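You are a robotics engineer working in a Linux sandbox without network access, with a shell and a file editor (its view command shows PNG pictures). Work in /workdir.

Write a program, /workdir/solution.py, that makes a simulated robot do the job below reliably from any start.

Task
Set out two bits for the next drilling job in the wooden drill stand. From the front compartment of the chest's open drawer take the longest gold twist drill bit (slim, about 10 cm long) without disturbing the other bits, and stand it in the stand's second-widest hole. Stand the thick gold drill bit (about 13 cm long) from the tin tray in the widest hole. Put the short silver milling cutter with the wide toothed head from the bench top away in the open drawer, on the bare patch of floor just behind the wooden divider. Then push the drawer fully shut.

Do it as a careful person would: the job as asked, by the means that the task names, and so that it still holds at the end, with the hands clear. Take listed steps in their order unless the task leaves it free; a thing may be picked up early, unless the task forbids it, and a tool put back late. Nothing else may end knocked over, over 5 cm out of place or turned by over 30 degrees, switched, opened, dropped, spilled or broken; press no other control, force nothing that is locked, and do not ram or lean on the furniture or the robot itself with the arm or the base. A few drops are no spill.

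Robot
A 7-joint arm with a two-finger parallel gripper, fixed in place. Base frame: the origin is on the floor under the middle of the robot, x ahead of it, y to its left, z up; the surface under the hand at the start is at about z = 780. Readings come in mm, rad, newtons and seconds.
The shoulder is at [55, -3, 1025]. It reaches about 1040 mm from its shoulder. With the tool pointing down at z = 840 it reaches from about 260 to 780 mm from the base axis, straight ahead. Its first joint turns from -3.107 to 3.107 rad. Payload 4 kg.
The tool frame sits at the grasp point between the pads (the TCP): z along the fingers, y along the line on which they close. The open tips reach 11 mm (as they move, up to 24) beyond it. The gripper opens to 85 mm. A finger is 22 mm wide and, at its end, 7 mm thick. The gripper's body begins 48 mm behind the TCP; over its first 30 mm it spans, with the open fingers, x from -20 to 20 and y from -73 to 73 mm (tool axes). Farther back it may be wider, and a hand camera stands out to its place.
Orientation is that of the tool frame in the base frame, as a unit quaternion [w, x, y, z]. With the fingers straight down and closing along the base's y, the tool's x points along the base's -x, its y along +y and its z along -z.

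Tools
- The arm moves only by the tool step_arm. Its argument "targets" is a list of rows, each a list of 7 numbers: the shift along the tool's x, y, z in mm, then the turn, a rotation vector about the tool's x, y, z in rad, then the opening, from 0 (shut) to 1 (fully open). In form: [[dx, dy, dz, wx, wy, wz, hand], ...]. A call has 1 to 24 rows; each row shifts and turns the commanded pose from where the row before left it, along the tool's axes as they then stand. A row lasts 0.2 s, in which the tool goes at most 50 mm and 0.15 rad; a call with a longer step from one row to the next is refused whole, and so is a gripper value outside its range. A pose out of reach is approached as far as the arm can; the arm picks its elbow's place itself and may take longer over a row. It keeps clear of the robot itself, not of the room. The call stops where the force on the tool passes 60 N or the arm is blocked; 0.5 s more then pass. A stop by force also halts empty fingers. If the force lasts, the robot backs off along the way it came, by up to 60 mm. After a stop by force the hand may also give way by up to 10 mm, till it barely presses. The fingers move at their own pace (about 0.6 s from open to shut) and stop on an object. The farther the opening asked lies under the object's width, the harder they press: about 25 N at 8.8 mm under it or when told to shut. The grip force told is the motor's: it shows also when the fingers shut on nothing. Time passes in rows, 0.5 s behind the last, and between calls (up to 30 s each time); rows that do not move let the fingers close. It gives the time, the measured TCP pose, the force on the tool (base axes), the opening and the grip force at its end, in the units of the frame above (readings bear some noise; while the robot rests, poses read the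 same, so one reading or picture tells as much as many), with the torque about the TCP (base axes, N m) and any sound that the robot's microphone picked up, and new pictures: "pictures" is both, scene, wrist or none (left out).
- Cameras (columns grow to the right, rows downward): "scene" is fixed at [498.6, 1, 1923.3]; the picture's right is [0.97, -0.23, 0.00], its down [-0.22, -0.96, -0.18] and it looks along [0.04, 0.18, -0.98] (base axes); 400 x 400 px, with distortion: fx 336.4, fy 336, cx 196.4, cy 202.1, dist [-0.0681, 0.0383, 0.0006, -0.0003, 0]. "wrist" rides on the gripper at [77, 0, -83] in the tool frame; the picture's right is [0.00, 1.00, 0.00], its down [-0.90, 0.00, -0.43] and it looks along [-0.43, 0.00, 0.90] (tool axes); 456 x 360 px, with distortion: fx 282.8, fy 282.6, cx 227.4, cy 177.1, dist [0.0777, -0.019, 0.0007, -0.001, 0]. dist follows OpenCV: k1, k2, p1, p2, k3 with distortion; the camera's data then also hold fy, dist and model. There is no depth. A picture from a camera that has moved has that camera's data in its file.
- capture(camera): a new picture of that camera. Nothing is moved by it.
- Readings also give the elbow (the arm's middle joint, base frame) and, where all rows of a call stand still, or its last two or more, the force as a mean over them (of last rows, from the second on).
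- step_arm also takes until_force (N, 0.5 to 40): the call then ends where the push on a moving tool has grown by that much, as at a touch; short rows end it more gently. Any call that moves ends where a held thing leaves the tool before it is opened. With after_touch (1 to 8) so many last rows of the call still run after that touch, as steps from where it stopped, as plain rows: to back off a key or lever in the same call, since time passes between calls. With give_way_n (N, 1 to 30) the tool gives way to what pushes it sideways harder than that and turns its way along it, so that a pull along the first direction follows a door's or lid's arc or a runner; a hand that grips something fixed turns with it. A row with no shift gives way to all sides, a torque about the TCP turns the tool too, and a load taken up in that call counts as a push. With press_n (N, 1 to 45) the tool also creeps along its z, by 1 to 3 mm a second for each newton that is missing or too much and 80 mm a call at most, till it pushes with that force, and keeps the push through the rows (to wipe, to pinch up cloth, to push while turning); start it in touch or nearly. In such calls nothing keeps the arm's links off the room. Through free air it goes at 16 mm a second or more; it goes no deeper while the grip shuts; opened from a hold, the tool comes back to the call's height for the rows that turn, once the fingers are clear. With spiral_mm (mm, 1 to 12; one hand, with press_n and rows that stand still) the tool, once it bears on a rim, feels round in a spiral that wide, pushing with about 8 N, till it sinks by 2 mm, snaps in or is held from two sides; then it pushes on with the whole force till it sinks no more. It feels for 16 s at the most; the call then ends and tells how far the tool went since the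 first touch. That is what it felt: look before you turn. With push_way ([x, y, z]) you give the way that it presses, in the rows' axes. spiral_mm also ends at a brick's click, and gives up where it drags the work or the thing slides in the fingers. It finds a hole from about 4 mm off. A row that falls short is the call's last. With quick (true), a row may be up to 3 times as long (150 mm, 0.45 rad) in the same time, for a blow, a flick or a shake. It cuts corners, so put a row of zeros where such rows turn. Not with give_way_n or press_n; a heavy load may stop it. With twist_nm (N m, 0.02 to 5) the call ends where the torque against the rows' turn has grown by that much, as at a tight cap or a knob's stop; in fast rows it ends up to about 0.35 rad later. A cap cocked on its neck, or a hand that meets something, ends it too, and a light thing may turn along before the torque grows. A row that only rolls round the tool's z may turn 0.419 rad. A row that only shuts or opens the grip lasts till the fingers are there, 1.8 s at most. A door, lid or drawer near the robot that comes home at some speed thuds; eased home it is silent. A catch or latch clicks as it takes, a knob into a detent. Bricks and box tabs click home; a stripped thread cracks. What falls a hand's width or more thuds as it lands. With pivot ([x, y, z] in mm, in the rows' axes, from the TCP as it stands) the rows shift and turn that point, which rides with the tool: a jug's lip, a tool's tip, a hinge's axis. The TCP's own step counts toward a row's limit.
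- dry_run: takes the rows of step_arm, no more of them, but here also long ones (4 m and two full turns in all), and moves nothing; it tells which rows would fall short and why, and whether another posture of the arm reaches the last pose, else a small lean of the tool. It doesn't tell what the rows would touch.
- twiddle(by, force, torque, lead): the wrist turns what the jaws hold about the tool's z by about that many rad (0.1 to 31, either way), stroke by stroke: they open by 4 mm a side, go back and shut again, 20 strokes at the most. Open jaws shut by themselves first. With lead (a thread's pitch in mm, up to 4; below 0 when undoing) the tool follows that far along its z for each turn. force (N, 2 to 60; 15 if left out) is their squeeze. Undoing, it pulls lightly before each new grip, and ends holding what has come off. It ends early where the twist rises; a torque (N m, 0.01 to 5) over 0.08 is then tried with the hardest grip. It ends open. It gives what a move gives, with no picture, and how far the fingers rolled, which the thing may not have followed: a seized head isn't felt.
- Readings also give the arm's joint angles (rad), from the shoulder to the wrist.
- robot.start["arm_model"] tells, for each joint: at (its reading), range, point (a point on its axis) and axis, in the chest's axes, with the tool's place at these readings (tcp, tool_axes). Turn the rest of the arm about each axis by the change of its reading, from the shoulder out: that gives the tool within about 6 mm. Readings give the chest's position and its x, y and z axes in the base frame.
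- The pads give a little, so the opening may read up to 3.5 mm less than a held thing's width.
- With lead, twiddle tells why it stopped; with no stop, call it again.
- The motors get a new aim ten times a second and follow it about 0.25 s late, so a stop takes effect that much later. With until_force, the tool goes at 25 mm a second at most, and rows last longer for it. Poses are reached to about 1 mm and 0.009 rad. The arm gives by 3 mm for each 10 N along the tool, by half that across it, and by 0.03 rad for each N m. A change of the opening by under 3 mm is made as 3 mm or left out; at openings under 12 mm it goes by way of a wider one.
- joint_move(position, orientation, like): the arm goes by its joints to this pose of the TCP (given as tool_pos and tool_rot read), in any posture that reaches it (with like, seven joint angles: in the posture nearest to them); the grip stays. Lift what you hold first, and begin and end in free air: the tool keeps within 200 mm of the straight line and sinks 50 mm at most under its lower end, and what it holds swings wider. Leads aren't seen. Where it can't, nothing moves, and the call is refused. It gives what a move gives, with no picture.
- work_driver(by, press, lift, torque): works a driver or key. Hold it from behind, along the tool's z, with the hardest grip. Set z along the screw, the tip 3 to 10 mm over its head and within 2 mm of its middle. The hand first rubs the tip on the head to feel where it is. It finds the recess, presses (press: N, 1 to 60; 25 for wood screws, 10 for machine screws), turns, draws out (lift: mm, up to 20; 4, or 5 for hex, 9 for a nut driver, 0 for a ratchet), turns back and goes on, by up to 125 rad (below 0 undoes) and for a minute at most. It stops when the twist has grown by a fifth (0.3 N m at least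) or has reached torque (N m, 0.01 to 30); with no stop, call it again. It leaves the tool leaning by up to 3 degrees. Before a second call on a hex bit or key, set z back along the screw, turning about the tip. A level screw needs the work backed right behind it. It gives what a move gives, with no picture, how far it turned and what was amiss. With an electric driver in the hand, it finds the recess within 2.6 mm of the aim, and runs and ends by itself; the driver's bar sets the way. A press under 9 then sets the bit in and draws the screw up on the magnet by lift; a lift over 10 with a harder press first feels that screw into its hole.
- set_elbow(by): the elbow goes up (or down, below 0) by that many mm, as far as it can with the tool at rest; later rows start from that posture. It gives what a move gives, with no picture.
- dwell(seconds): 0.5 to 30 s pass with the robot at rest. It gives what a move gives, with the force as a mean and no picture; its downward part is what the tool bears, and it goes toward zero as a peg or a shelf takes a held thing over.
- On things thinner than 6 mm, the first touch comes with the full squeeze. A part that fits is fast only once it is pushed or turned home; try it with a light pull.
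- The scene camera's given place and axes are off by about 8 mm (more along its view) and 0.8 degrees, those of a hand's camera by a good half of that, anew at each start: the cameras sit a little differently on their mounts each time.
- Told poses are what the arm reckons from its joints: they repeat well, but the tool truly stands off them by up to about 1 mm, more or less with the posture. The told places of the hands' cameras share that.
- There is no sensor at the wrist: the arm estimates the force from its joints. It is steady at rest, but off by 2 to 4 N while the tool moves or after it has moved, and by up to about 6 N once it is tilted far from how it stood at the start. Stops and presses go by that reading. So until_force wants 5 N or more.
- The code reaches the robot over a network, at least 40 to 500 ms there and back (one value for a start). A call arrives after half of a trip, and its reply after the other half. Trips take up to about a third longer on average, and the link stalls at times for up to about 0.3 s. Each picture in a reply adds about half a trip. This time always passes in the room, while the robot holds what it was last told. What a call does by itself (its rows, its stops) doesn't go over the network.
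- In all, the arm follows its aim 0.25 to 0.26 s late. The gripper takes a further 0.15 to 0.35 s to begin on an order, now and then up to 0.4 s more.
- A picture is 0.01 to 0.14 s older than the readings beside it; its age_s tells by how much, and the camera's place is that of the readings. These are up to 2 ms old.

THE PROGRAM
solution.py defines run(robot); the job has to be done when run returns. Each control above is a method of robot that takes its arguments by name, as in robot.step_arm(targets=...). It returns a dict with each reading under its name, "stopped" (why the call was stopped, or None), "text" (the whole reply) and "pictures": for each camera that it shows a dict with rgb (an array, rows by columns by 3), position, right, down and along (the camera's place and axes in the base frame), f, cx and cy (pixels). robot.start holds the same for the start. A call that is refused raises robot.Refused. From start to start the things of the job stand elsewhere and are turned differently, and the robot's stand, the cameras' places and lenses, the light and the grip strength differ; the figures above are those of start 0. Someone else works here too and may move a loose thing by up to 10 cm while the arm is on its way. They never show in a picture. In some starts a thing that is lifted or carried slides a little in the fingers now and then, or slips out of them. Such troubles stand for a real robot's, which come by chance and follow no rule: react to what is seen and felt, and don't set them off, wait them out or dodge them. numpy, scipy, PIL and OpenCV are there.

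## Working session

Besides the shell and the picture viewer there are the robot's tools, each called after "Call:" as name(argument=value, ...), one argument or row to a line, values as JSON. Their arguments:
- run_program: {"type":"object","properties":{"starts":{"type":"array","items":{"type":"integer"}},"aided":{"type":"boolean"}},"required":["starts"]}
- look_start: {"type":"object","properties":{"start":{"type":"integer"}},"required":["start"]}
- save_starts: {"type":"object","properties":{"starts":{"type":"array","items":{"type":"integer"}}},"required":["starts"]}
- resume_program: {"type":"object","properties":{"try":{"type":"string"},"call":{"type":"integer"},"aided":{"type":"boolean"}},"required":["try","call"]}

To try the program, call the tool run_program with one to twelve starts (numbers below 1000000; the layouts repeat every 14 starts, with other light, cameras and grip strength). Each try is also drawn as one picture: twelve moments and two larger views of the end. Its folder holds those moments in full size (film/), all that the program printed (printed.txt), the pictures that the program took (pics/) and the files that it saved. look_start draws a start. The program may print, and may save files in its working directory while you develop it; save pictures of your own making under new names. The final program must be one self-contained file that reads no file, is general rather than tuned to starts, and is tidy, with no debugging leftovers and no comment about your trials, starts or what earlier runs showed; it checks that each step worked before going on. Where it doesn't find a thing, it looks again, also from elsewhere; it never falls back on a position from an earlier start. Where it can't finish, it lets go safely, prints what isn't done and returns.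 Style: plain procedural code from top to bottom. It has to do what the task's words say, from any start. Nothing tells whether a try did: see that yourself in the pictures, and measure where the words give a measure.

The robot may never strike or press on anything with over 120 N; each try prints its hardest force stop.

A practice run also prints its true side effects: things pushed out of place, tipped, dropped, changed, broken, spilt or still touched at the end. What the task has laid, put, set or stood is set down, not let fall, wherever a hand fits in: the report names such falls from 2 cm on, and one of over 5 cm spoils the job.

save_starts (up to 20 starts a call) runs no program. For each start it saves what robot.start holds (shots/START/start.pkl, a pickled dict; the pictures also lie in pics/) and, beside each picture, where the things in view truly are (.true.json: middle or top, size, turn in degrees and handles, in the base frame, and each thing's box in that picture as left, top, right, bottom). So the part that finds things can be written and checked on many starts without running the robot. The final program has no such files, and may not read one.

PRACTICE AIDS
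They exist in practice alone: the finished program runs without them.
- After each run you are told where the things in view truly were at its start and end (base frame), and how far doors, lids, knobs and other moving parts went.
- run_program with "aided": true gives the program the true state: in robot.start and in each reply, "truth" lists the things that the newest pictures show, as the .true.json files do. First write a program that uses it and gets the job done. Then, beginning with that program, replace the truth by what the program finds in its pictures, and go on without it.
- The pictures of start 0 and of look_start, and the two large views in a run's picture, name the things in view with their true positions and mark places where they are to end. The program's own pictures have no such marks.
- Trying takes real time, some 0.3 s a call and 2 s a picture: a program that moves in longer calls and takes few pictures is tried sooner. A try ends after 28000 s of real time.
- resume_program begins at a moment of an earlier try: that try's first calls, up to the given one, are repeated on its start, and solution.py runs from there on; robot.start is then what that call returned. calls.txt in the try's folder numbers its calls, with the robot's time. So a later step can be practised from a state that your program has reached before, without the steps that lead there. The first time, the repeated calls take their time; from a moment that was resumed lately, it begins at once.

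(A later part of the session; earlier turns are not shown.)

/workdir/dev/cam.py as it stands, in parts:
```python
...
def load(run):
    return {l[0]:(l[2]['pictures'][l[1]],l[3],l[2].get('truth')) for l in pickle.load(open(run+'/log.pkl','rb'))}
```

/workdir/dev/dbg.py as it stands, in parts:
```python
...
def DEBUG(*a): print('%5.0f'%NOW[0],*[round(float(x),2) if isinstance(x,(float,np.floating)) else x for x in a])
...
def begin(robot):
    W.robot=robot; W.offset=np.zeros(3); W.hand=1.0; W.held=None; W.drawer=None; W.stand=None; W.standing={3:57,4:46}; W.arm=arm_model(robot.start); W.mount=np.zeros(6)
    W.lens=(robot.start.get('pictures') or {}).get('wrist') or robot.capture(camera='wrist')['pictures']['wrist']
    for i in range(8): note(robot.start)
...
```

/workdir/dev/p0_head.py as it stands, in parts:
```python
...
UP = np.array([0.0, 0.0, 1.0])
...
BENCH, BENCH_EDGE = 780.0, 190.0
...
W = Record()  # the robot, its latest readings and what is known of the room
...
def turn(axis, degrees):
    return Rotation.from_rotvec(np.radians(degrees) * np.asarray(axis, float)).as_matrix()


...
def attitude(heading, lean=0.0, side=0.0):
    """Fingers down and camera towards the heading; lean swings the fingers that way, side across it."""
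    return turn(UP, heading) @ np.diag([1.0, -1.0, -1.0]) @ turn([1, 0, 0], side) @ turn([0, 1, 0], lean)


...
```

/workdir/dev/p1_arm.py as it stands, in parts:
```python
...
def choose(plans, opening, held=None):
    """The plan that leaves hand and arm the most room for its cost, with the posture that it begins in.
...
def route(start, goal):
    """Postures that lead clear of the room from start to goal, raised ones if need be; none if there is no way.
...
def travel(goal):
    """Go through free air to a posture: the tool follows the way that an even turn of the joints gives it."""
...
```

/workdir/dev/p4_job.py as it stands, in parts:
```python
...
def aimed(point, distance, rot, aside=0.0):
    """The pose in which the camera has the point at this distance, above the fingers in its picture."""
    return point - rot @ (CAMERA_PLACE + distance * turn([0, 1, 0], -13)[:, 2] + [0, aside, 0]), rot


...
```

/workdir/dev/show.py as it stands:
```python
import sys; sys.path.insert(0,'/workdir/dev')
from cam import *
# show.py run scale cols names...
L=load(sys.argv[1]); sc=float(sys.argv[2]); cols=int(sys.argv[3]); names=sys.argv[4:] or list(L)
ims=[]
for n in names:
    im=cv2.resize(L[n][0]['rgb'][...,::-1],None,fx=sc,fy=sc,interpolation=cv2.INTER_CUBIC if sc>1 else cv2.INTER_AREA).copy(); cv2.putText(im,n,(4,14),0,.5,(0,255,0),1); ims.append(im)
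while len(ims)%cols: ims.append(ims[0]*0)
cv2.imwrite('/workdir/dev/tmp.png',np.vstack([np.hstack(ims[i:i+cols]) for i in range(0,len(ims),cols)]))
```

Call:
run_program(
  starts=[5,6,7,8,9,11,12,13],
  aided=true,
)

```text
start 5: the program ran to its end; ended at 102 s after 40 calls; force stops 0; side effects: none; picture: runs/027_start5/film.png
truly, at the start (base frame, mm): 6.8 mm twist drill bit middle [556.0, 311.0, 1015.0], turned -42.0 degrees; used 10 mm twist drill bit middle [584.0, -62.0, 789.0], turned -84.0 degrees; 10 mm hole of the drill stand top [338.0, 521.0, 790.0], turned 167.0 degrees; T-slot mill middle [355.0, 193.0, 788.0], turned -115.0 degrees; drill drawer middle [639.0, 250.0, 1051.0], slid to 232.0 (shut 0.0, open 285.0); corner rounding mill middle [568.0, 259.0, 1012.0], turned 11.0 degrees; wooden tube middle [618.0, 228.0, 1016.0], turned 34.0 degrees; 3 mm twist drill bit middle [555.0, 283.0, 1006.0], turned 11.0 degrees; end mill middle [580.0, 275.0, 1010.0], turned 10.0 degrees; used 6.5 mm twist drill bit middle [522.0, -50.0, 787.0], turned -88.0 degrees; left eye shield middle [754.0, -123.0, 995.0], turned to -0.0 degrees (shut 0.0, open 95.0); 4 mm twist drill bit middle [536.0, -40.0, 786.0], turned -87.0 degrees; used 8 mm twist drill bit middle [553.0, -56.0, 788.0], turned -86.0 degrees; 3.5 mm twist drill bit middle [566.0, 300.0, 1007.0], turned 11.0 degrees
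truly, at the end (base frame, mm): 6.8 mm twist drill bit middle [556.0, 311.0, 1015.0], turned -42.0 degrees; used 10 mm twist drill bit middle [584.0, -62.0, 789.0], turned -84.0 degrees; 10 mm hole of the drill stand top [338.0, 521.0, 790.0], turned 167.0 degrees; T-slot mill middle [355.0, 193.0, 788.0], turned -115.0 degrees; drill drawer back compartment top [672.0, 222.0, 1005.0], turned -90.0 degrees; drill drawer middle [639.0, 250.0, 1051.0], slid to 232.0 (shut 0.0, open 285.0); stub drill bit middle [560.0, 212.0, 1013.0], turned 7.0 degrees
truly, parts that move: drill drawer slides from 0 (shut) to 285 (open) mm: 232 at the start, 232 to 232 on the way, 232 at the end; left eye shield turns from 0 (shut) to 95 (open) degrees: -0 at the start, -0 to -0 on the way, -0 at the end; left tool rest slides from 0 (shut) to 14 (open) mm: 0 at the start, 0 to 0 on the way, 0 at the end; left tool rest knob turns from 0 (shut) to 90 (open) degrees: 0 at the start, 0 to 0 on the way, 0 at the end; parts scale tare button slides from 0 (shut) to 2 (open) mm: -0 at the start, -0 to -0 on the way, -0 at the end; caliper slider slides from 0 (shut) to 140 (open) mm: 0 at the start, 0 to 0 on the way, 0 at the end
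Stopped because the arm has no room there. Not done: stand the slim bit, stand the thick bit, put the cutter away, shut the drawer.

start 6: the program ran to its end; ended at 92 s after 40 calls; force stops 0; side effects: none; picture: runs/027_start6/film.png
truly, at the start (base frame, mm): 6.8 mm twist drill bit middle [556.0, 211.0, 1015.0], turned -42.0 degrees; 8 mm hole of the drill stand top [360.0, 418.0, 790.0], turned 169.0 degrees; used 10 mm twist drill bit middle [584.0, -162.0, 789.0], turned -84.0 degrees; 10 mm hole of the drill stand top [330.0, 423.0, 790.0], turned 169.0 degrees; T-slot mill middle [409.0, 100.0, 788.0], turned 100.0 degrees; drill drawer middle [639.0, 150.0, 1051.0], slid to 232.0 (shut 0.0, open 285.0); 9 mm twist drill bit middle [573.0, 239.0, 1015.0], turned -22.0 degrees; 5.5 mm twist drill bit middle [568.0, 234.0, 1008.0], turned 9.0 degrees; 3.5 mm twist drill bit middle [566.0, 215.0, 1007.0], turned 10.0 degrees; 4.5 mm twist drill bit middle [568.0, 266.0, 1007.0], turned 1.0 degrees; 5.5 mm twist drill bit middle [569.0, 250.0, 1008.0], turned 4.0 degrees; 5.5 mm twist drill bit middle [570.0, 228.0, 1008.0], turned 9.0 degrees; 3.5 mm twist drill bit middle [566.0, 200.0, 1007.0], turned 11.0 degrees; centre drill middle [597.0, 210.0, 1010.0], turned 11.0 degrees; 5 mm twist drill bit middle [419.0, 406.0, 833.0], turned 117.0 degrees
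truly, at the end (base frame, mm): 6.8 mm twist drill bit middle [556.0, 211.0, 1015.0], turned -42.0 degrees; 8 mm hole of the drill stand top [360.0, 418.0, 790.0], turned 169.0 degrees; used 10 mm twist drill bit middle [584.0, -162.0, 789.0], turned -84.0 degrees; 10 mm hole of the drill stand top [330.0, 423.0, 790.0], turned 169.0 degrees; T-slot mill middle [409.0, 100.0, 788.0], turned 100.0 degrees; drill drawer back compartment top [672.0, 122.0, 1005.0], turned -90.0 degrees; drill drawer middle [639.0, 150.0, 1051.0], slid to 232.0 (shut 0.0, open 285.0); stub drill bit middle [560.0, 112.0, 1013.0], turned 7.0 degrees
truly, parts that move: drill drawer slides from 0 (shut) to 285 (open) mm: 232 at the start, 232 to 232 on the way, 232 at the end; left eye shield turns from 0 (shut) to 95 (open) degrees: -0 at the start, -0 to -0 on the way, -0 at the end; left tool rest slides from 0 (shut) to 14 (open) mm: 0 at the start, 0 to 0 on the way, 0 at the end; left tool rest knob turns from 0 (shut) to 90 (open) degrees: 0 at the start, 0 to 0 on the way, 0 at the end; parts scale tare button slides from 0 (shut) to 2 (open) mm: -0 at the start, -0 to -0 on the way, -0 at the end; caliper slider slides from 0 (shut) to 140 (open) mm: 0 at the start, 0 to 0 on the way, 0 at the end; 3-8 mm drill case lid turns from 0 (shut) to 150 (open) degrees: -0 at the start, -0 to -0 on the way, -0 at the end
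Stopped because the arm has no room there. Not done: stand the slim bit, stand the thick bit, put the cutter away, shut the drawer.

start 7: the program ran to its end; ended at 96 s after 39 calls; force stops 0; side effects: none; picture: runs/027_start7/film.png
truly, at the start (base frame, mm): 8 mm hole of the drill stand top [368.0, 350.0, 790.0], turned -90.0 degrees; used 10 mm twist drill bit middle [584.0, -162.0, 789.0], turned -84.0 degrees; 10 mm hole of the drill stand top [368.0, 320.0, 790.0], turned -90.0 degrees; T-slot mill middle [309.0, 73.0, 788.0], turned 85.0 degrees; drill drawer back compartment top [672.0, 122.0, 1005.0], turned -90.0 degrees; drill drawer middle [639.0, 150.0, 1051.0], slid to 232.0 (shut 0.0, open 285.0); stub drill bit middle [560.0, 112.0, 1013.0], turned 7.0 degrees; spotting drill middle [567.0, 87.0, 1009.0], turned -1.0 degrees; thread tap middle [592.0, 65.0, 1007.0], turned 9.0 degrees; centre drill middle [586.0, 96.0, 1008.0], turned 2.0 degrees; countersink middle [598.0, 37.0, 1008.0], turned -1.0 degrees; centre drill middle [599.0, 50.0, 1007.0], turned 5.0 degrees; corner rounding mill middle [568.0, 159.0, 1012.0], turned 11.0 degrees; countersink middle [600.0, 75.0, 1007.0], turned 7.0 degrees; wooden cap middle [618.0, 62.0, 1017.0], turned 34.0 degrees; end mill middle [580.0, 175.0, 1010.0], turned 10.0 degrees
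truly, at the end (base frame, mm): 6.8 mm twist drill bit middle [556.0, 211.0, 1015.0], turned -42.0 degrees; 8 mm hole of the drill stand top [368.0, 350.0, 790.0], turned -90.0 degrees; used 10 mm twist drill bit middle [584.0, -162.0, 789.0], turned -84.0 degrees; 10 mm hole of the drill stand top [368.0, 320.0, 790.0], turned -90.0 degrees; T-slot mill middle [309.0, 73.0, 788.0], turned 85.0 degrees; drill drawer back compartment top [672.0, 122.0, 1005.0], turned -90.0 degrees; drill drawer middle [639.0, 150.0, 1051.0], slid to 232.0 (shut 0.0, open 285.0); countersink middle [598.0, 37.0, 1008.0], turned -1.0 degrees; centre drill middle [599.0, 50.0, 1007.0], turned 5.0 degrees; spotting drill middle [567.0, 87.0, 1009.0], turned -1.0 degrees; thread tap middle [592.0, 65.0, 1007.0], turned 9.0 degrees; wooden cap middle [618.0, 62.0, 1017.0], turned 34.0 degrees; stub drill bit middle [560.0, 112.0, 1013.0], turned 7.0 degrees
truly, parts that move: drill drawer slides from 0 (shut) to 285 (open) mm: 232 at the start, 232 to 232 on the way, 232 at the end; caliper slider slides from 0 (shut) to 140 (open) mm: 0 at the start, 0 to 0 on the way, 0 at the end; parts scale tare button slides from 0 (shut) to 2 (open) mm: -0 at the start, -0 to -0 on the way, -0 at the end
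Stopped because the arm has no room there. Not done: stand the slim bit, stand the thick bit, put the cutter away, shut the drawer.

start 8: the program ran to its end; ended at 92 s after 33 calls; force stops 0; side effects: none; picture: runs/027_start8/film.png
truly, at the start (base frame, mm): 6.8 mm twist drill bit middle [606.0, 211.0, 1015.0], turned -42.0 degrees; 8 mm hole of the drill stand top [418.0, 384.0, 790.0], turned -150.0 degrees; used 10 mm twist drill bit middle [634.0, -162.0, 789.0], turned -84.0 degrees; 10 mm hole of the drill stand top [392.0, 369.0, 790.0], turned -150.0 degrees; T-slot mill middle [422.0, 94.0, 788.0], turned 25.0 degrees; drill drawer middle [689.0, 150.0, 1051.0], slid to 232.0 (shut 0.0, open 285.0); 3 mm twist drill bit middle [594.0, 145.0, 1009.0], turned 11.0 degrees; 9 mm twist drill bit middle [623.0, 239.0, 1015.0], turned -22.0 degrees; 3.5 mm twist drill bit middle [616.0, 215.0, 1007.0], turned 10.0 degrees; 3.5 mm twist drill bit middle [616.0, 199.0, 1007.0], turned 11.0 degrees; 5.5 mm twist drill bit middle [618.0, 234.0, 1008.0], turned 9.0 degrees; 5 mm twist drill bit middle [617.0, 257.0, 1007.0], turned 1.0 degrees; 5.5 mm twist drill bit middle [620.0, 228.0, 1008.0], turned 9.0 degrees; 5.5 mm twist drill bit middle [619.0, 250.0, 1008.0], turned 4.0 degrees; 3.5 mm twist drill bit middle [620.0, 219.0, 1007.0], turned 9.0 degrees; 4.5 mm twist drill bit middle [618.0, 266.0, 1007.0], turned 1.0 degrees
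truly, at the end (base frame, mm): 6.8 mm twist drill bit middle [606.0, 211.0, 1015.0], turned -42.0 degrees; 8 mm hole of the drill stand top [418.0, 384.0, 790.0], turned -150.0 degrees; used 10 mm twist drill bit middle [634.0, -162.0, 789.0], turned -84.0 degrees; 10 mm hole of the drill stand top [392.0, 369.0, 790.0], turned -150.0 degrees; T-slot mill middle [422.0, 94.0, 788.0], turned 25.0 degrees; drill drawer middle [689.0, 150.0, 1051.0], slid to 232.0 (shut 0.0, open 285.0); cut-off axle rod middle [505.0, -350.0, 786.0], turned -87.0 degrees; water bottle middle [535.0, -525.0, 886.0], turned -70.0 degrees; cut-off bolt middle [549.0, -348.0, 785.0], turned -70.0 degrees; used 6.5 mm twist drill bit middle [572.0, -150.0, 787.0], turned -88.0 degrees; used 8 mm twist drill bit middle [603.0, -156.0, 788.0], turned -86.0 degrees; 4 mm twist drill bit middle [586.0, -140.0, 786.0], turned -87.0 degrees; tin tray middle [605.0, -150.0, 789.0], turned -86.0 degrees; quench pot middle [695.0, -450.0, 818.0], turned -90.0 degrees
truly, parts that move: drill drawer slides from 0 (shut) to 285 (open) mm: 232 at the start, 232 to 232 on the way, 232 at the end; left eye shield turns from 0 (shut) to 95 (open) degrees: -0 at the start, -0 to -0 on the way, -0 at the end; left tool rest slides from 0 (shut) to 14 (open) mm: 0 at the start, 0 to 0 on the way, 0 at the end; parts scale tare button slides from 0 (shut) to 2 (open) mm: -0 at the start, -0 to -0 on the way, -0 at the end; caliper slider slides from 0 (shut) to 140 (open) mm: 0 at the start, 0 to 0 on the way, 0 at the end
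Stopped because the arm did not reach its pose. Not done: stand the slim bit, stand the thick bit, put the cutter away, shut the drawer.

start 9: the program ran to its end; ended at 91 s after 40 calls; force stops 0; side effects: none; picture: runs/027_start9/film.png
truly, at the start (base frame, mm): 6.8 mm twist drill bit middle [556.0, 311.0, 1015.0], turned -42.0 degrees; 8 mm hole of the drill stand top [398.0, 528.0, 790.0], turned 73.0 degrees; used 10 mm twist drill bit middle [584.0, -62.0, 789.0], turned -84.0 degrees; 10 mm hole of the drill stand top [407.0, 556.0, 790.0], turned 73.0 degrees; T-slot mill middle [393.0, 190.0, 788.0], turned -23.0 degrees; drill drawer back compartment top [672.0, 222.0, 1005.0], turned -90.0 degrees; drill drawer middle [639.0, 250.0, 1051.0], slid to 232.0 (shut 0.0, open 285.0); 3 mm twist drill bit middle [544.0, 245.0, 1009.0], turned 11.0 degrees; 3.5 mm twist drill bit middle [545.0, 241.0, 1007.0], turned 27.0 degrees
truly, at the end (base frame, mm): 6.8 mm twist drill bit middle [556.0, 311.0, 1015.0], turned -42.0 degrees; 8 mm hole of the drill stand top [398.0, 528.0, 790.0], turned 73.0 degrees; used 10 mm twist drill bit middle [584.0, -62.0, 789.0], turned -84.0 degrees; 10 mm hole of the drill stand top [407.0, 556.0, 790.0], turned 73.0 degrees; T-slot mill middle [393.0, 190.0, 788.0], turned -23.0 degrees; drill drawer back compartment top [672.0, 222.0, 1005.0], turned -90.0 degrees; drill drawer middle [639.0, 250.0, 1051.0], slid to 232.0 (shut 0.0, open 285.0); steel dowel pin middle [543.0, 134.0, 1008.0], turned -3.0 degrees; centre finder middle [547.0, 141.0, 1007.0], turned -7.0 degrees; thread tap middle [556.0, 146.0, 1010.0], turned -4.0 degrees; spotting drill middle [548.0, 176.0,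 1009.0], turned 4.0 degrees; end mill middle [562.0, 165.0, 1007.0], turned 8.0 degrees; thread tap middle [596.0, 133.0, 1007.0], turned -1.0 degrees; countersink middle [598.0, 137.0, 1008.0], turned -1.0 degrees; thread tap middle [594.0, 142.0, 1007.0], turned -2.0 degrees; thread tap middle [593.0, 155.0, 1007.0], turned 9.0 degrees
truly, parts that move: drill drawer slides from 0 (shut) to 285 (open) mm: 232 at the start, 232 to 232 on the way, 232 at the end; parts scale tare button slides from 0 (shut) to 2 (open) mm: -0 at the start, -0 to -0 on the way, -0 at the end; caliper slider slides from 0 (shut) to 140 (open) mm: 0 at the start, 0 to 0 on the way, 0 at the end
Stopped because the arm has no room there. Not done: stand the slim bit, stand the thick bit, put the cutter away, shut the drawer.

start 11: the program ran to its end; ended at 91 s after 39 calls; force stops 0; side effects: none; picture: runs/027_start11/film.png
truly, at the start (base frame, mm): 6.8 mm twist drill bit middle [606.0, 211.0, 1015.0], turned -42.0 degrees; 8 mm hole of the drill stand top [430.0, 370.0, 790.0], turned -90.0 degrees; used 10 mm twist drill bit middle [634.0, -162.0, 789.0], turned -84.0 degrees; 10 mm hole of the drill stand top [430.0, 340.0, 790.0], turned -90.0 degrees; T-slot mill middle [480.0, 85.0, 788.0], turned -121.0 degrees; drill drawer back compartment top [722.0, 122.0, 1005.0], turned -90.0 degrees; drill drawer middle [689.0, 150.0, 1051.0], slid to 232.0 (shut 0.0, open 285.0); steel dowel pin middle [593.0, 35.0, 1008.0], turned -3.0 degrees; centre finder middle [597.0, 41.0, 1007.0], turned -7.0 degrees; thread tap middle [606.0, 46.0, 1010.0], turned -4.0 degrees; spotting drill middle [598.0, 76.0, 1009.0], turned 4.0 degrees; end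 mill middle [612.0, 65.0, 1007.0], turned 8.0 degrees; countersink middle [648.0, 38.0, 1008.0], turned -1.0 degrees; spotting drill middle [617.0, 87.0, 1009.0], turned -1.0 degrees; thread tap middle [643.0, 55.0, 1007.0], turned 9.0 degrees; centre drill middle [649.0, 50.0, 1007.0], turned 5.0 degrees
truly, at the end (base frame, mm): 6.8 mm twist drill bit middle [606.0, 211.0, 1015.0], turned -42.0 degrees; 8 mm hole of the drill stand top [430.0, 370.0, 790.0], turned -90.0 degrees; used 10 mm twist drill bit middle [634.0, -162.0, 789.0], turned -84.0 degrees; 10 mm hole of the drill stand top [430.0, 340.0, 790.0], turned -90.0 degrees; T-slot mill middle [480.0, 85.0, 788.0], turned -121.0 degrees; drill drawer back compartment top [722.0, 122.0, 1005.0], turned -90.0 degrees; drill drawer middle [689.0, 150.0, 1051.0], slid to 232.0 (shut 0.0, open 285.0); steel dowel pin middle [593.0, 35.0, 1008.0], turned -3.0 degrees; centre finder middle [597.0, 41.0, 1007.0], turned -7.0 degrees; thread tap middle [606.0, 46.0, 1010.0], turned -4.0 degrees; spotting drill middle [598.0, 76.0, 1009.0], turned 4.0 degrees
truly, parts that move: drill drawer slides from 0 (shut) to 285 (open) mm: 232 at the start, 232 to 232 on the way, 232 at the end; parts scale tare button slides from 0 (shut) to 2 (open) mm: -0 at the start, -0 to -0 on the way, -0 at the end; caliper slider slides from 0 (shut) to 140 (open) mm: 0 at the start, 0 to 0 on the way, 0 at the end
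Stopped because the arm has no room there. Not done: stand the slim bit, stand the thick bit, put the cutter away, shut the drawer.

start 12: the program ran to its end; ended at 102 s after 41 calls; force stops 0; side effects: none; picture: runs/027_start12/film.png
truly, at the start (base frame, mm): 6.8 mm twist drill bit middle [606.0, 211.0, 1015.0], turned -42.0 degrees; 8 mm hole of the drill stand top [451.0, 445.0, 790.0], turned 80.0 degrees; used 10 mm twist drill bit middle [634.0, -162.0, 789.0], turned -84.0 degrees; 10 mm hole of the drill stand top [456.0, 475.0, 790.0], turned 80.0 degrees; T-slot mill middle [478.0, 109.0, 788.0], turned 158.0 degrees; drill drawer back compartment top [722.0, 122.0, 1005.0], turned -90.0 degrees; drill drawer middle [689.0, 150.0, 1051.0], slid to 232.0 (shut 0.0, open 285.0); steel dowel pin middle [593.0, 34.0, 1008.0], turned -3.0 degrees; centre finder middle [597.0, 41.0, 1007.0], turned -7.0 degrees; thread tap middle [606.0, 46.0, 1010.0], turned -4.0 degrees; spotting drill middle [598.0, 76.0, 1009.0], turned 4.0 degrees; end mill middle [612.0, 65.0, 1007.0], turned 8.0 degrees; thread tap middle [646.0, 33.0, 1007.0], turned -1.0 degrees; countersink middle [648.0, 37.0, 1008.0], turned -1.0 degrees; thread tap middle [644.0, 42.0, 1007.0], turned -2.0 degrees; spotting drill middle [617.0, 87.0, 1009.0], turned -1.0 degrees
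truly, at the end (base frame, mm): 6.8 mm twist drill bit middle [606.0, 211.0, 1015.0], turned -42.0 degrees; 8 mm hole of the drill stand top [451.0, 445.0, 790.0], turned 80.0 degrees; used 10 mm twist drill bit middle [634.0, -162.0, 789.0], turned -84.0 degrees; 10 mm hole of the drill stand top [456.0, 475.0, 790.0], turned 80.0 degrees; T-slot mill middle [478.0, 109.0, 788.0], turned 158.0 degrees; drill drawer back compartment top [722.0, 122.0, 1005.0], turned -90.0 degrees; drill drawer middle [689.0, 150.0, 1051.0], slid to 232.0 (shut 0.0, open 285.0); steel dowel pin middle [593.0, 34.0, 1008.0], turned -3.0 degrees; centre finder middle [597.0, 41.0, 1007.0], turned -7.0 degrees; thread tap middle [606.0, 46.0, 1010.0], turned -4.0 degrees; spotting drill middle [598.0, 76.0, 1009.0], turned 4.0 degrees
truly, parts that move: drill drawer slides from 0 (shut) to 285 (open) mm: 232 at the start, 232 to 232 on the way, 232 at the end; parts scale tare button slides from 0 (shut) to 2 (open) mm: -0 at the start, -0 to -0 on the way, -0 at the end; caliper slider slides from 0 (shut) to 140 (open) mm: 0 at the start, 0 to 0 on the way, 0 at the end
Stopped because the arm has no room there. Not done: stand the slim bit, stand the thick bit, put the cutter away, shut the drawer.

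start 13: the program ran to its end; ended at 93 s after 41 calls; force stops 0; side effects: none; picture: runs/027_start13/film.png
truly, at the start (base frame, mm): 6.8 mm twist drill bit middle [606.0, 311.0, 1015.0], turned -42.0 degrees; 8 mm hole of the drill stand top [434.0, 515.0, 790.0], turned 63.0 degrees; used 10 mm twist drill bit middle [634.0, -62.0, 789.0], turned -84.0 degrees; 10 mm hole of the drill stand top [447.0, 541.0, 790.0], turned 63.0 degrees; T-slot mill middle [412.0, 208.0, 788.0], turned -23.0 degrees; drill drawer back compartment top [722.0, 222.0, 1005.0], turned -90.0 degrees; drill drawer middle [689.0, 250.0, 1051.0], slid to 232.0 (shut 0.0, open 285.0); 3 mm twist drill bit middle [594.0, 245.0, 1009.0], turned 11.0 degrees; 3 mm twist drill bit middle [605.0, 283.0, 1006.0], turned 11.0 degrees; 4 mm twist drill bit middle [608.0, 236.0, 1010.0], turned 22.0 degrees; 4 mm twist drill bit middle [393.0, 434.0, 827.0], turned -118.0 degrees; stub drill bit middle [610.0, 212.0, 1013.0], turned 7.0 degrees; spotting drill middle [598.0, 176.0, 1009.0], turned 4.0 degrees; 3.5 mm twist drill bit middle [616.0, 299.0, 1007.0], turned 11.0 degrees; 3.5 mm twist drill bit middle [616.0, 315.0, 1007.0], turned 10.0 degrees; 3 mm twist drill bit middle [617.0, 282.0, 1006.0], turned 11.0 degrees
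truly, at the end (base frame, mm): 6.8 mm twist drill bit middle [606.0, 311.0, 1015.0], turned -42.0 degrees; 8 mm hole of the drill stand top [434.0, 515.0, 790.0], turned 63.0 degrees; used 10 mm twist drill bit middle [634.0, -62.0, 789.0], turned -84.0 degrees; 10 mm hole of the drill stand top [447.0, 541.0, 790.0], turned 63.0 degrees; T-slot mill middle [412.0, 208.0, 788.0], turned -23.0 degrees; drill drawer back compartment top [722.0, 222.0, 1005.0], turned -90.0 degrees; drill drawer middle [689.0, 250.0, 1051.0], slid to 232.0 (shut 0.0, open 285.0); steel dowel pin middle [593.0, 134.0, 1008.0], turned -3.0 degrees; centre finder middle [597.0, 141.0, 1007.0], turned -7.0 degrees; thread tap middle [606.0, 146.0, 1010.0], turned -4.0 degrees; spotting drill middle [598.0, 176.0, 1009.0], turned 4.0 degrees
truly, parts that move: drill drawer slides from 0 (shut) to 285 (open) mm: 232 at the start, 232 to 232 on the way, 232 at the end; parts scale tare button slides from 0 (shut) to 2 (open) mm: -0 at the start, -0 to -0 on the way, -0 at the end; caliper slider slides from 0 (shut) to 140 (open) mm: 0 at the start, 0 to 0 on the way, 0 at the end
Stopped because the arm has no room there. Not done: stand the slim bit, stand the thick bit, put the cutter away, shut the drawer.
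```

```bash
cd /workdir; python3 - <<'E'
import pickle,numpy as np
for s in (5,8):
    L=pickle.load(open(f'runs/027_start{s}/log.pkl','rb'))
    for l in L[3:]: print(s,l[0],l[3]['tool_pos'],np.round(l[3]['joint angles'],2))
E
tail -4 runs/027_start8/calls.txt; python3 dev/show.py runs/027_start7 0.7 4 $(python3 -c "
import pickle
print(*[l[0] for l in pickle.load(open('runs/027_start7/log.pkl','rb'))[4:16]])")
```

```text
5 03_drawer_view [497.5, 320.5, 1268.7] [ 0.61  0.22 -0.48  1.22  0.78  1.34 -1.09]
5 04_drawer_view [507.6, 200.5, 1244.9] [ 0.33  0.01 -0.37  1.47  0.51  1.11 -0.8 ]
5 05_drawer_view [537.4, 250.3, 1199.1] [ 0.38  0.28 -0.38  1.18  0.43  1.34 -0.75]
5 06_low_view [308.5, 190.8, 1009.9] [ 0.4  -0.11 -0.5   2.15  0.32  0.87 -1.08]
5 07_low_view [308.9, 430.0, 1010.7] [ 1.    0.42 -0.4   1.56  0.58  1.17 -1.58]
5 08_low_view [338.3, -49.1, 1020.3] [ 0.3  -0.25  0.42  2.17  0.09  0.94  0.08]
5 09_low_view [489.0, -70.3, 1009.3] [ 0.25  0.1   0.52  1.97 -0.22  0.72  0.4 ]
5 10_low_view [491.5, 569.4, 1012.9] [ 1.08  0.93  0.08  0.57  0.26  1.45 -1.05]
5 11_low_view [309.3, 651.4, 1009.9] [ 1.39  1.    0.11  0.42  0.28  1.63 -1.31]
5 12_low_view [312.6, -270.4, 1011.4] [-0.25  0.06  0.92  2.02 -0.48  0.99  1.42]
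5 13_bench_view [378.0, 251.3, 1328.3] [ 0.92  0.01 -0.14  1.11  0.53  1.67 -0.91]
5 14_bench_view [378.3, -49.7, 1330.1] [ 0.53 -0.36  0.38  1.35  0.2   1.52 -0.08]
8 03_drawer_view [546.6, 221.4, 1269.3] [ 0.33  0.11 -0.41  1.33  0.58  1.14 -0.81]
8 04_drawer_view [556.1, 102.2, 1244.2] [ 0.08 -0.01 -0.25  1.49  0.26  0.97 -0.4 ]
8 05_drawer_view [587.8, 151.7, 1198.7] [ 0.18  0.25 -0.27  1.21  0.28  1.25 -0.46]
8 06_low_view [358.7, 90.5, 1010.2] [ 0.15 -0.18 -0.25  2.22  0.15  0.75 -0.49]
8 07_low_view [358.1, 331.8, 1010.1] [ 0.63  0.28 -0.55  1.78  0.57  1.03 -1.42]
8 08_low_view [359.5, -149.1, 1011.5] [ 0.11 -0.16  0.7   2.17 -0.15  0.78  0.69]
8 09_low_view [538.7, -168.4, 1011.0] [ 0.03  0.3   0.61  1.75 -0.48  0.85  0.8 ]
8 10_low_view [537.8, 471.5, 1011.5] [ 0.92  0.73  0.01  0.96  0.31  1.22 -0.99]
8 11_low_view [358.2, 550.2, 1009.0] [ 1.26  0.7   0.04  1.04  0.35  1.3  -1.32]
30 79.0 s step_arm
31 80.6 s step_arm
32 86.9 s step_arm
33 91.3 s step_arm
```

View /workdir/dev/tmp.png

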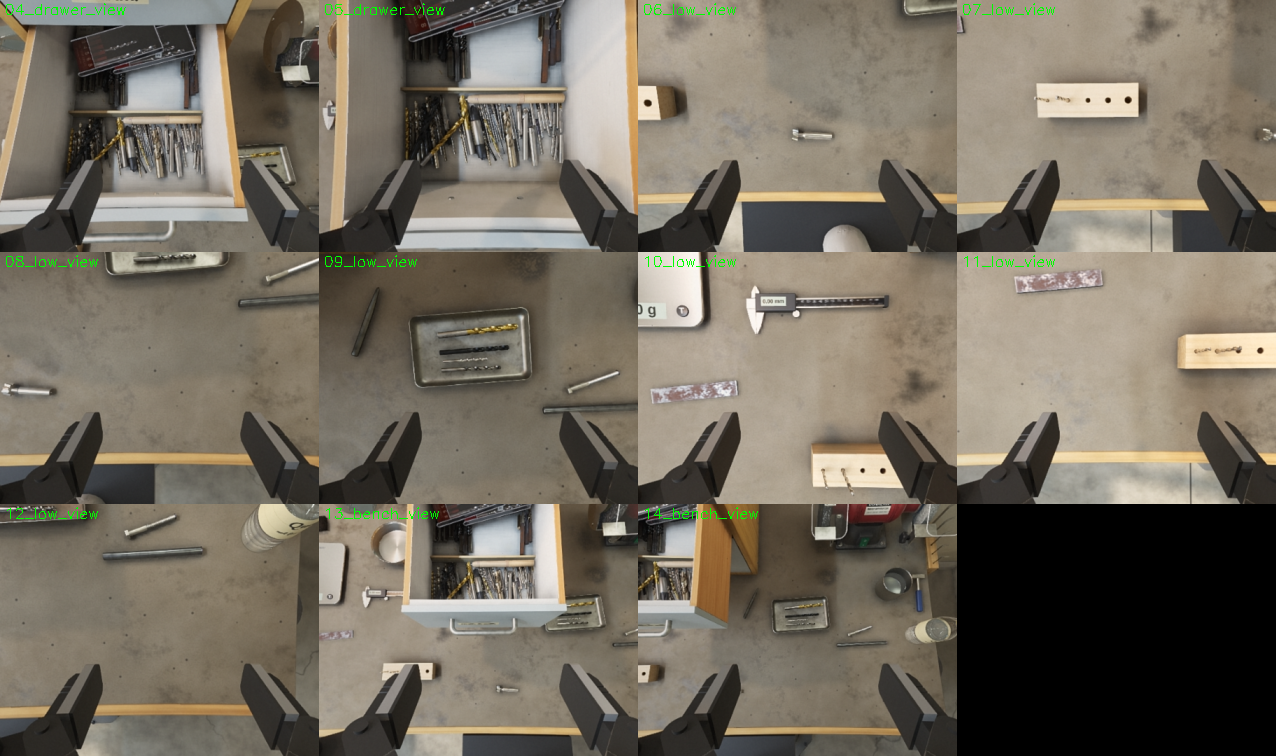

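```bash
cd /workdir/dev; cat > x2.py <<'E'

def _run(robot):
    begin(robot); W.drawer=Record(origin=np.array([523.,150,1139]),axes=np.eye(3),out=234.); W.stand=Record(origin=np.array([444.,399,820]),axes=turn(UP,-150))
    real=robot.step_arm
    class R:
        Refused=robot.Refused
        def step_arm(self,**k):
            r=real(**k); DEBUG(len(k['targets']),r['tool_pos'],r['joint angles'],r['stopped'],[l for l in r['text'].split('\n') if l.split(':')[0] not in r][:3],[x for x in r if x not in robot.start]); return r
        def __getattr__(self,n): return getattr(robot,n)
    W.robot=R()
    p=np.array([453,150-520,BENCH]); plan=choose([Record(poses=[aimed(p,340,attitude(0,22))],cost=0)],W.opening); DEBUG(plan.joints,plan.poses[0][0],route(W.joints,plan.joints))
    travel(plan.joints)
E
./build.sh p0_head.py p1_arm.py p2_see.py p3_find.py p4_job.py dbg.py x2.py
```

```text
1505 ../solution.py
```

Call:
resume_program(
  try="027_start8",
  call=31,
)

```text
start 8: the program ran to its end; ended at 92 s after 2 calls; force stops 0; side effects: none; picture: runs/028_start8/film.png
truly, at the start (base frame, mm): 6.8 mm twist drill bit middle [606.0, 211.0, 1015.0], turned -42.0 degrees; 8 mm hole of the drill stand top [418.0, 384.0, 790.0], turned -150.0 degrees; used 10 mm twist drill bit middle [634.0, -162.0, 789.0], turned -84.0 degrees; 10 mm hole of the drill stand top [392.0, 369.0, 790.0], turned -150.0 degrees; T-slot mill middle [422.0, 94.0, 788.0], turned 25.0 degrees; drill drawer middle [689.0, 150.0, 1051.0], slid to 232.0 (shut 0.0, open 285.0); 3 mm twist drill bit middle [594.0, 145.0, 1009.0], turned 11.0 degrees; 9 mm twist drill bit middle [623.0, 239.0, 1015.0], turned -22.0 degrees; 3.5 mm twist drill bit middle [616.0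, 215.0, 1007.0], turned 10.0 degrees; 3.5 mm twist drill bit middle [616.0, 199.0, 1007.0], turned 11.0 degrees; 5.5 mm twist drill bit middle [618.0, 234.0, 1008.0], turned 9.0 degrees; 5 mm twist drill bit middle [617.0, 257.0, 1007.0], turned 1.0 degrees; 5.5 mm twist drill bit middle [620.0, 228.0, 1008.0], turned 9.0 degrees; 5.5 mm twist drill bit middle [619.0, 250.0, 1008.0], turned 4.0 degrees; 3.5 mm twist drill bit middle [620.0, 219.0, 1007.0], turned 9.0 degrees; 4.5 mm twist drill bit middle [618.0, 266.0, 1007.0], turned 1.0 degrees
truly, at the end (base frame, mm): 6.8 mm twist drill bit middle [606.0, 211.0, 1015.0], turned -42.0 degrees; 8 mm hole of the drill stand top [418.0, 384.0, 790.0], turned -150.0 degrees; used 10 mm twist drill bit middle [634.0, -162.0, 789.0], turned -84.0 degrees; 10 mm hole of the drill stand top [392.0, 369.0, 790.0], turned -150.0 degrees; T-slot mill middle [422.0, 94.0, 788.0], turned 25.0 degrees; drill drawer middle [689.0, 150.0, 1051.0], slid to 232.0 (shut 0.0, open 285.0); cut-off axle rod middle [505.0, -350.0, 786.0], turned -87.0 degrees; water bottle middle [535.0, -525.0, 886.0], turned -70.0 degrees; cut-off bolt middle [549.0, -348.0, 785.0], turned -70.0 degrees; used 6.5 mm twist drill bit middle [572.0, -150.0, 787.0], turned -88.0 degrees; used 8 mm twist drill bit middle [603.0, -156.0, 788.0], turned -86.0 degrees; 4 mm twist drill bit middle [586.0, -140.0, 786.0], turned -87.0 degrees; quench pot middle [695.0, -450.0, 818.0], turned -90.0 degrees; tin tray middle [605.0, -150.0, 789.0], turned -86.0 degrees
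truly, parts that move: drill drawer slides from 0 (shut) to 285 (open) mm: 232 at the start, 232 to 232 on the way, 232 at the end; left eye shield turns from 0 (shut) to 95 (open) degrees: -0 at the start, -0 to -0 on the way, -0 at the end; left tool rest slides from 0 (shut) to 14 (open) mm: 0 at the start, 0 to 0 on the way, 0 at the end; parts scale tare button slides from 0 (shut) to 2 (open) mm: -0 at the start, -0 to -0 on the way, -0 at the end; caliper slider slides from 0 (shut) to 140 (open) mm: 0 at the start, 0 to 0 on the way, 0 at the end
Traceback (most recent call last):
<run_path>.Failed: the arm did not reach its pose
```

```bash
cd /workdir; cat runs/028_start8/debug.txt | cut -c1-600
```

```text
   81 [-1.11  0.3   0.    1.69 -0.41  1.01  1.31] [ 359.51 -370.   1010.01] [array([ 0.08, -0.3 ,  0.  ,  1.55, -0.03,  1.4 , -0.  ]), array([-1.11,  0.3 ,  0.  ,  1.69, -0.41,  1.01,  1.31])]
   81 24 [423.0, -20.0, 1217.3] [0.471, -0.22, 0.435, 1.576, 0.072, 1.325, 0.068] None [] []
   87 13 [366.0, -368.8, 1014.7] [-0.419, 0.396, 0.958, 1.705, -0.761, 1.203, 1.62] None [] []
Traceback (most recent call last):
  File "solution.py", line 1489, in run
    try: _run(robot)
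         ~~~~^^^^^^^
  File "solution.py", line 1505, in _run
    travel(plan.joints)
    ~~~~~~^^^^^^^^^^^^^
  File "solution.py", line 420, in travel
    glide_through(poses)
    ~~~~~~~~~~~~~^^^^^^^
  File "solution.py", line 392, in glide_through
    raise Failed("the arm did not reach its pose")
<run_path>.Failed: the arm did not reach its pose
```

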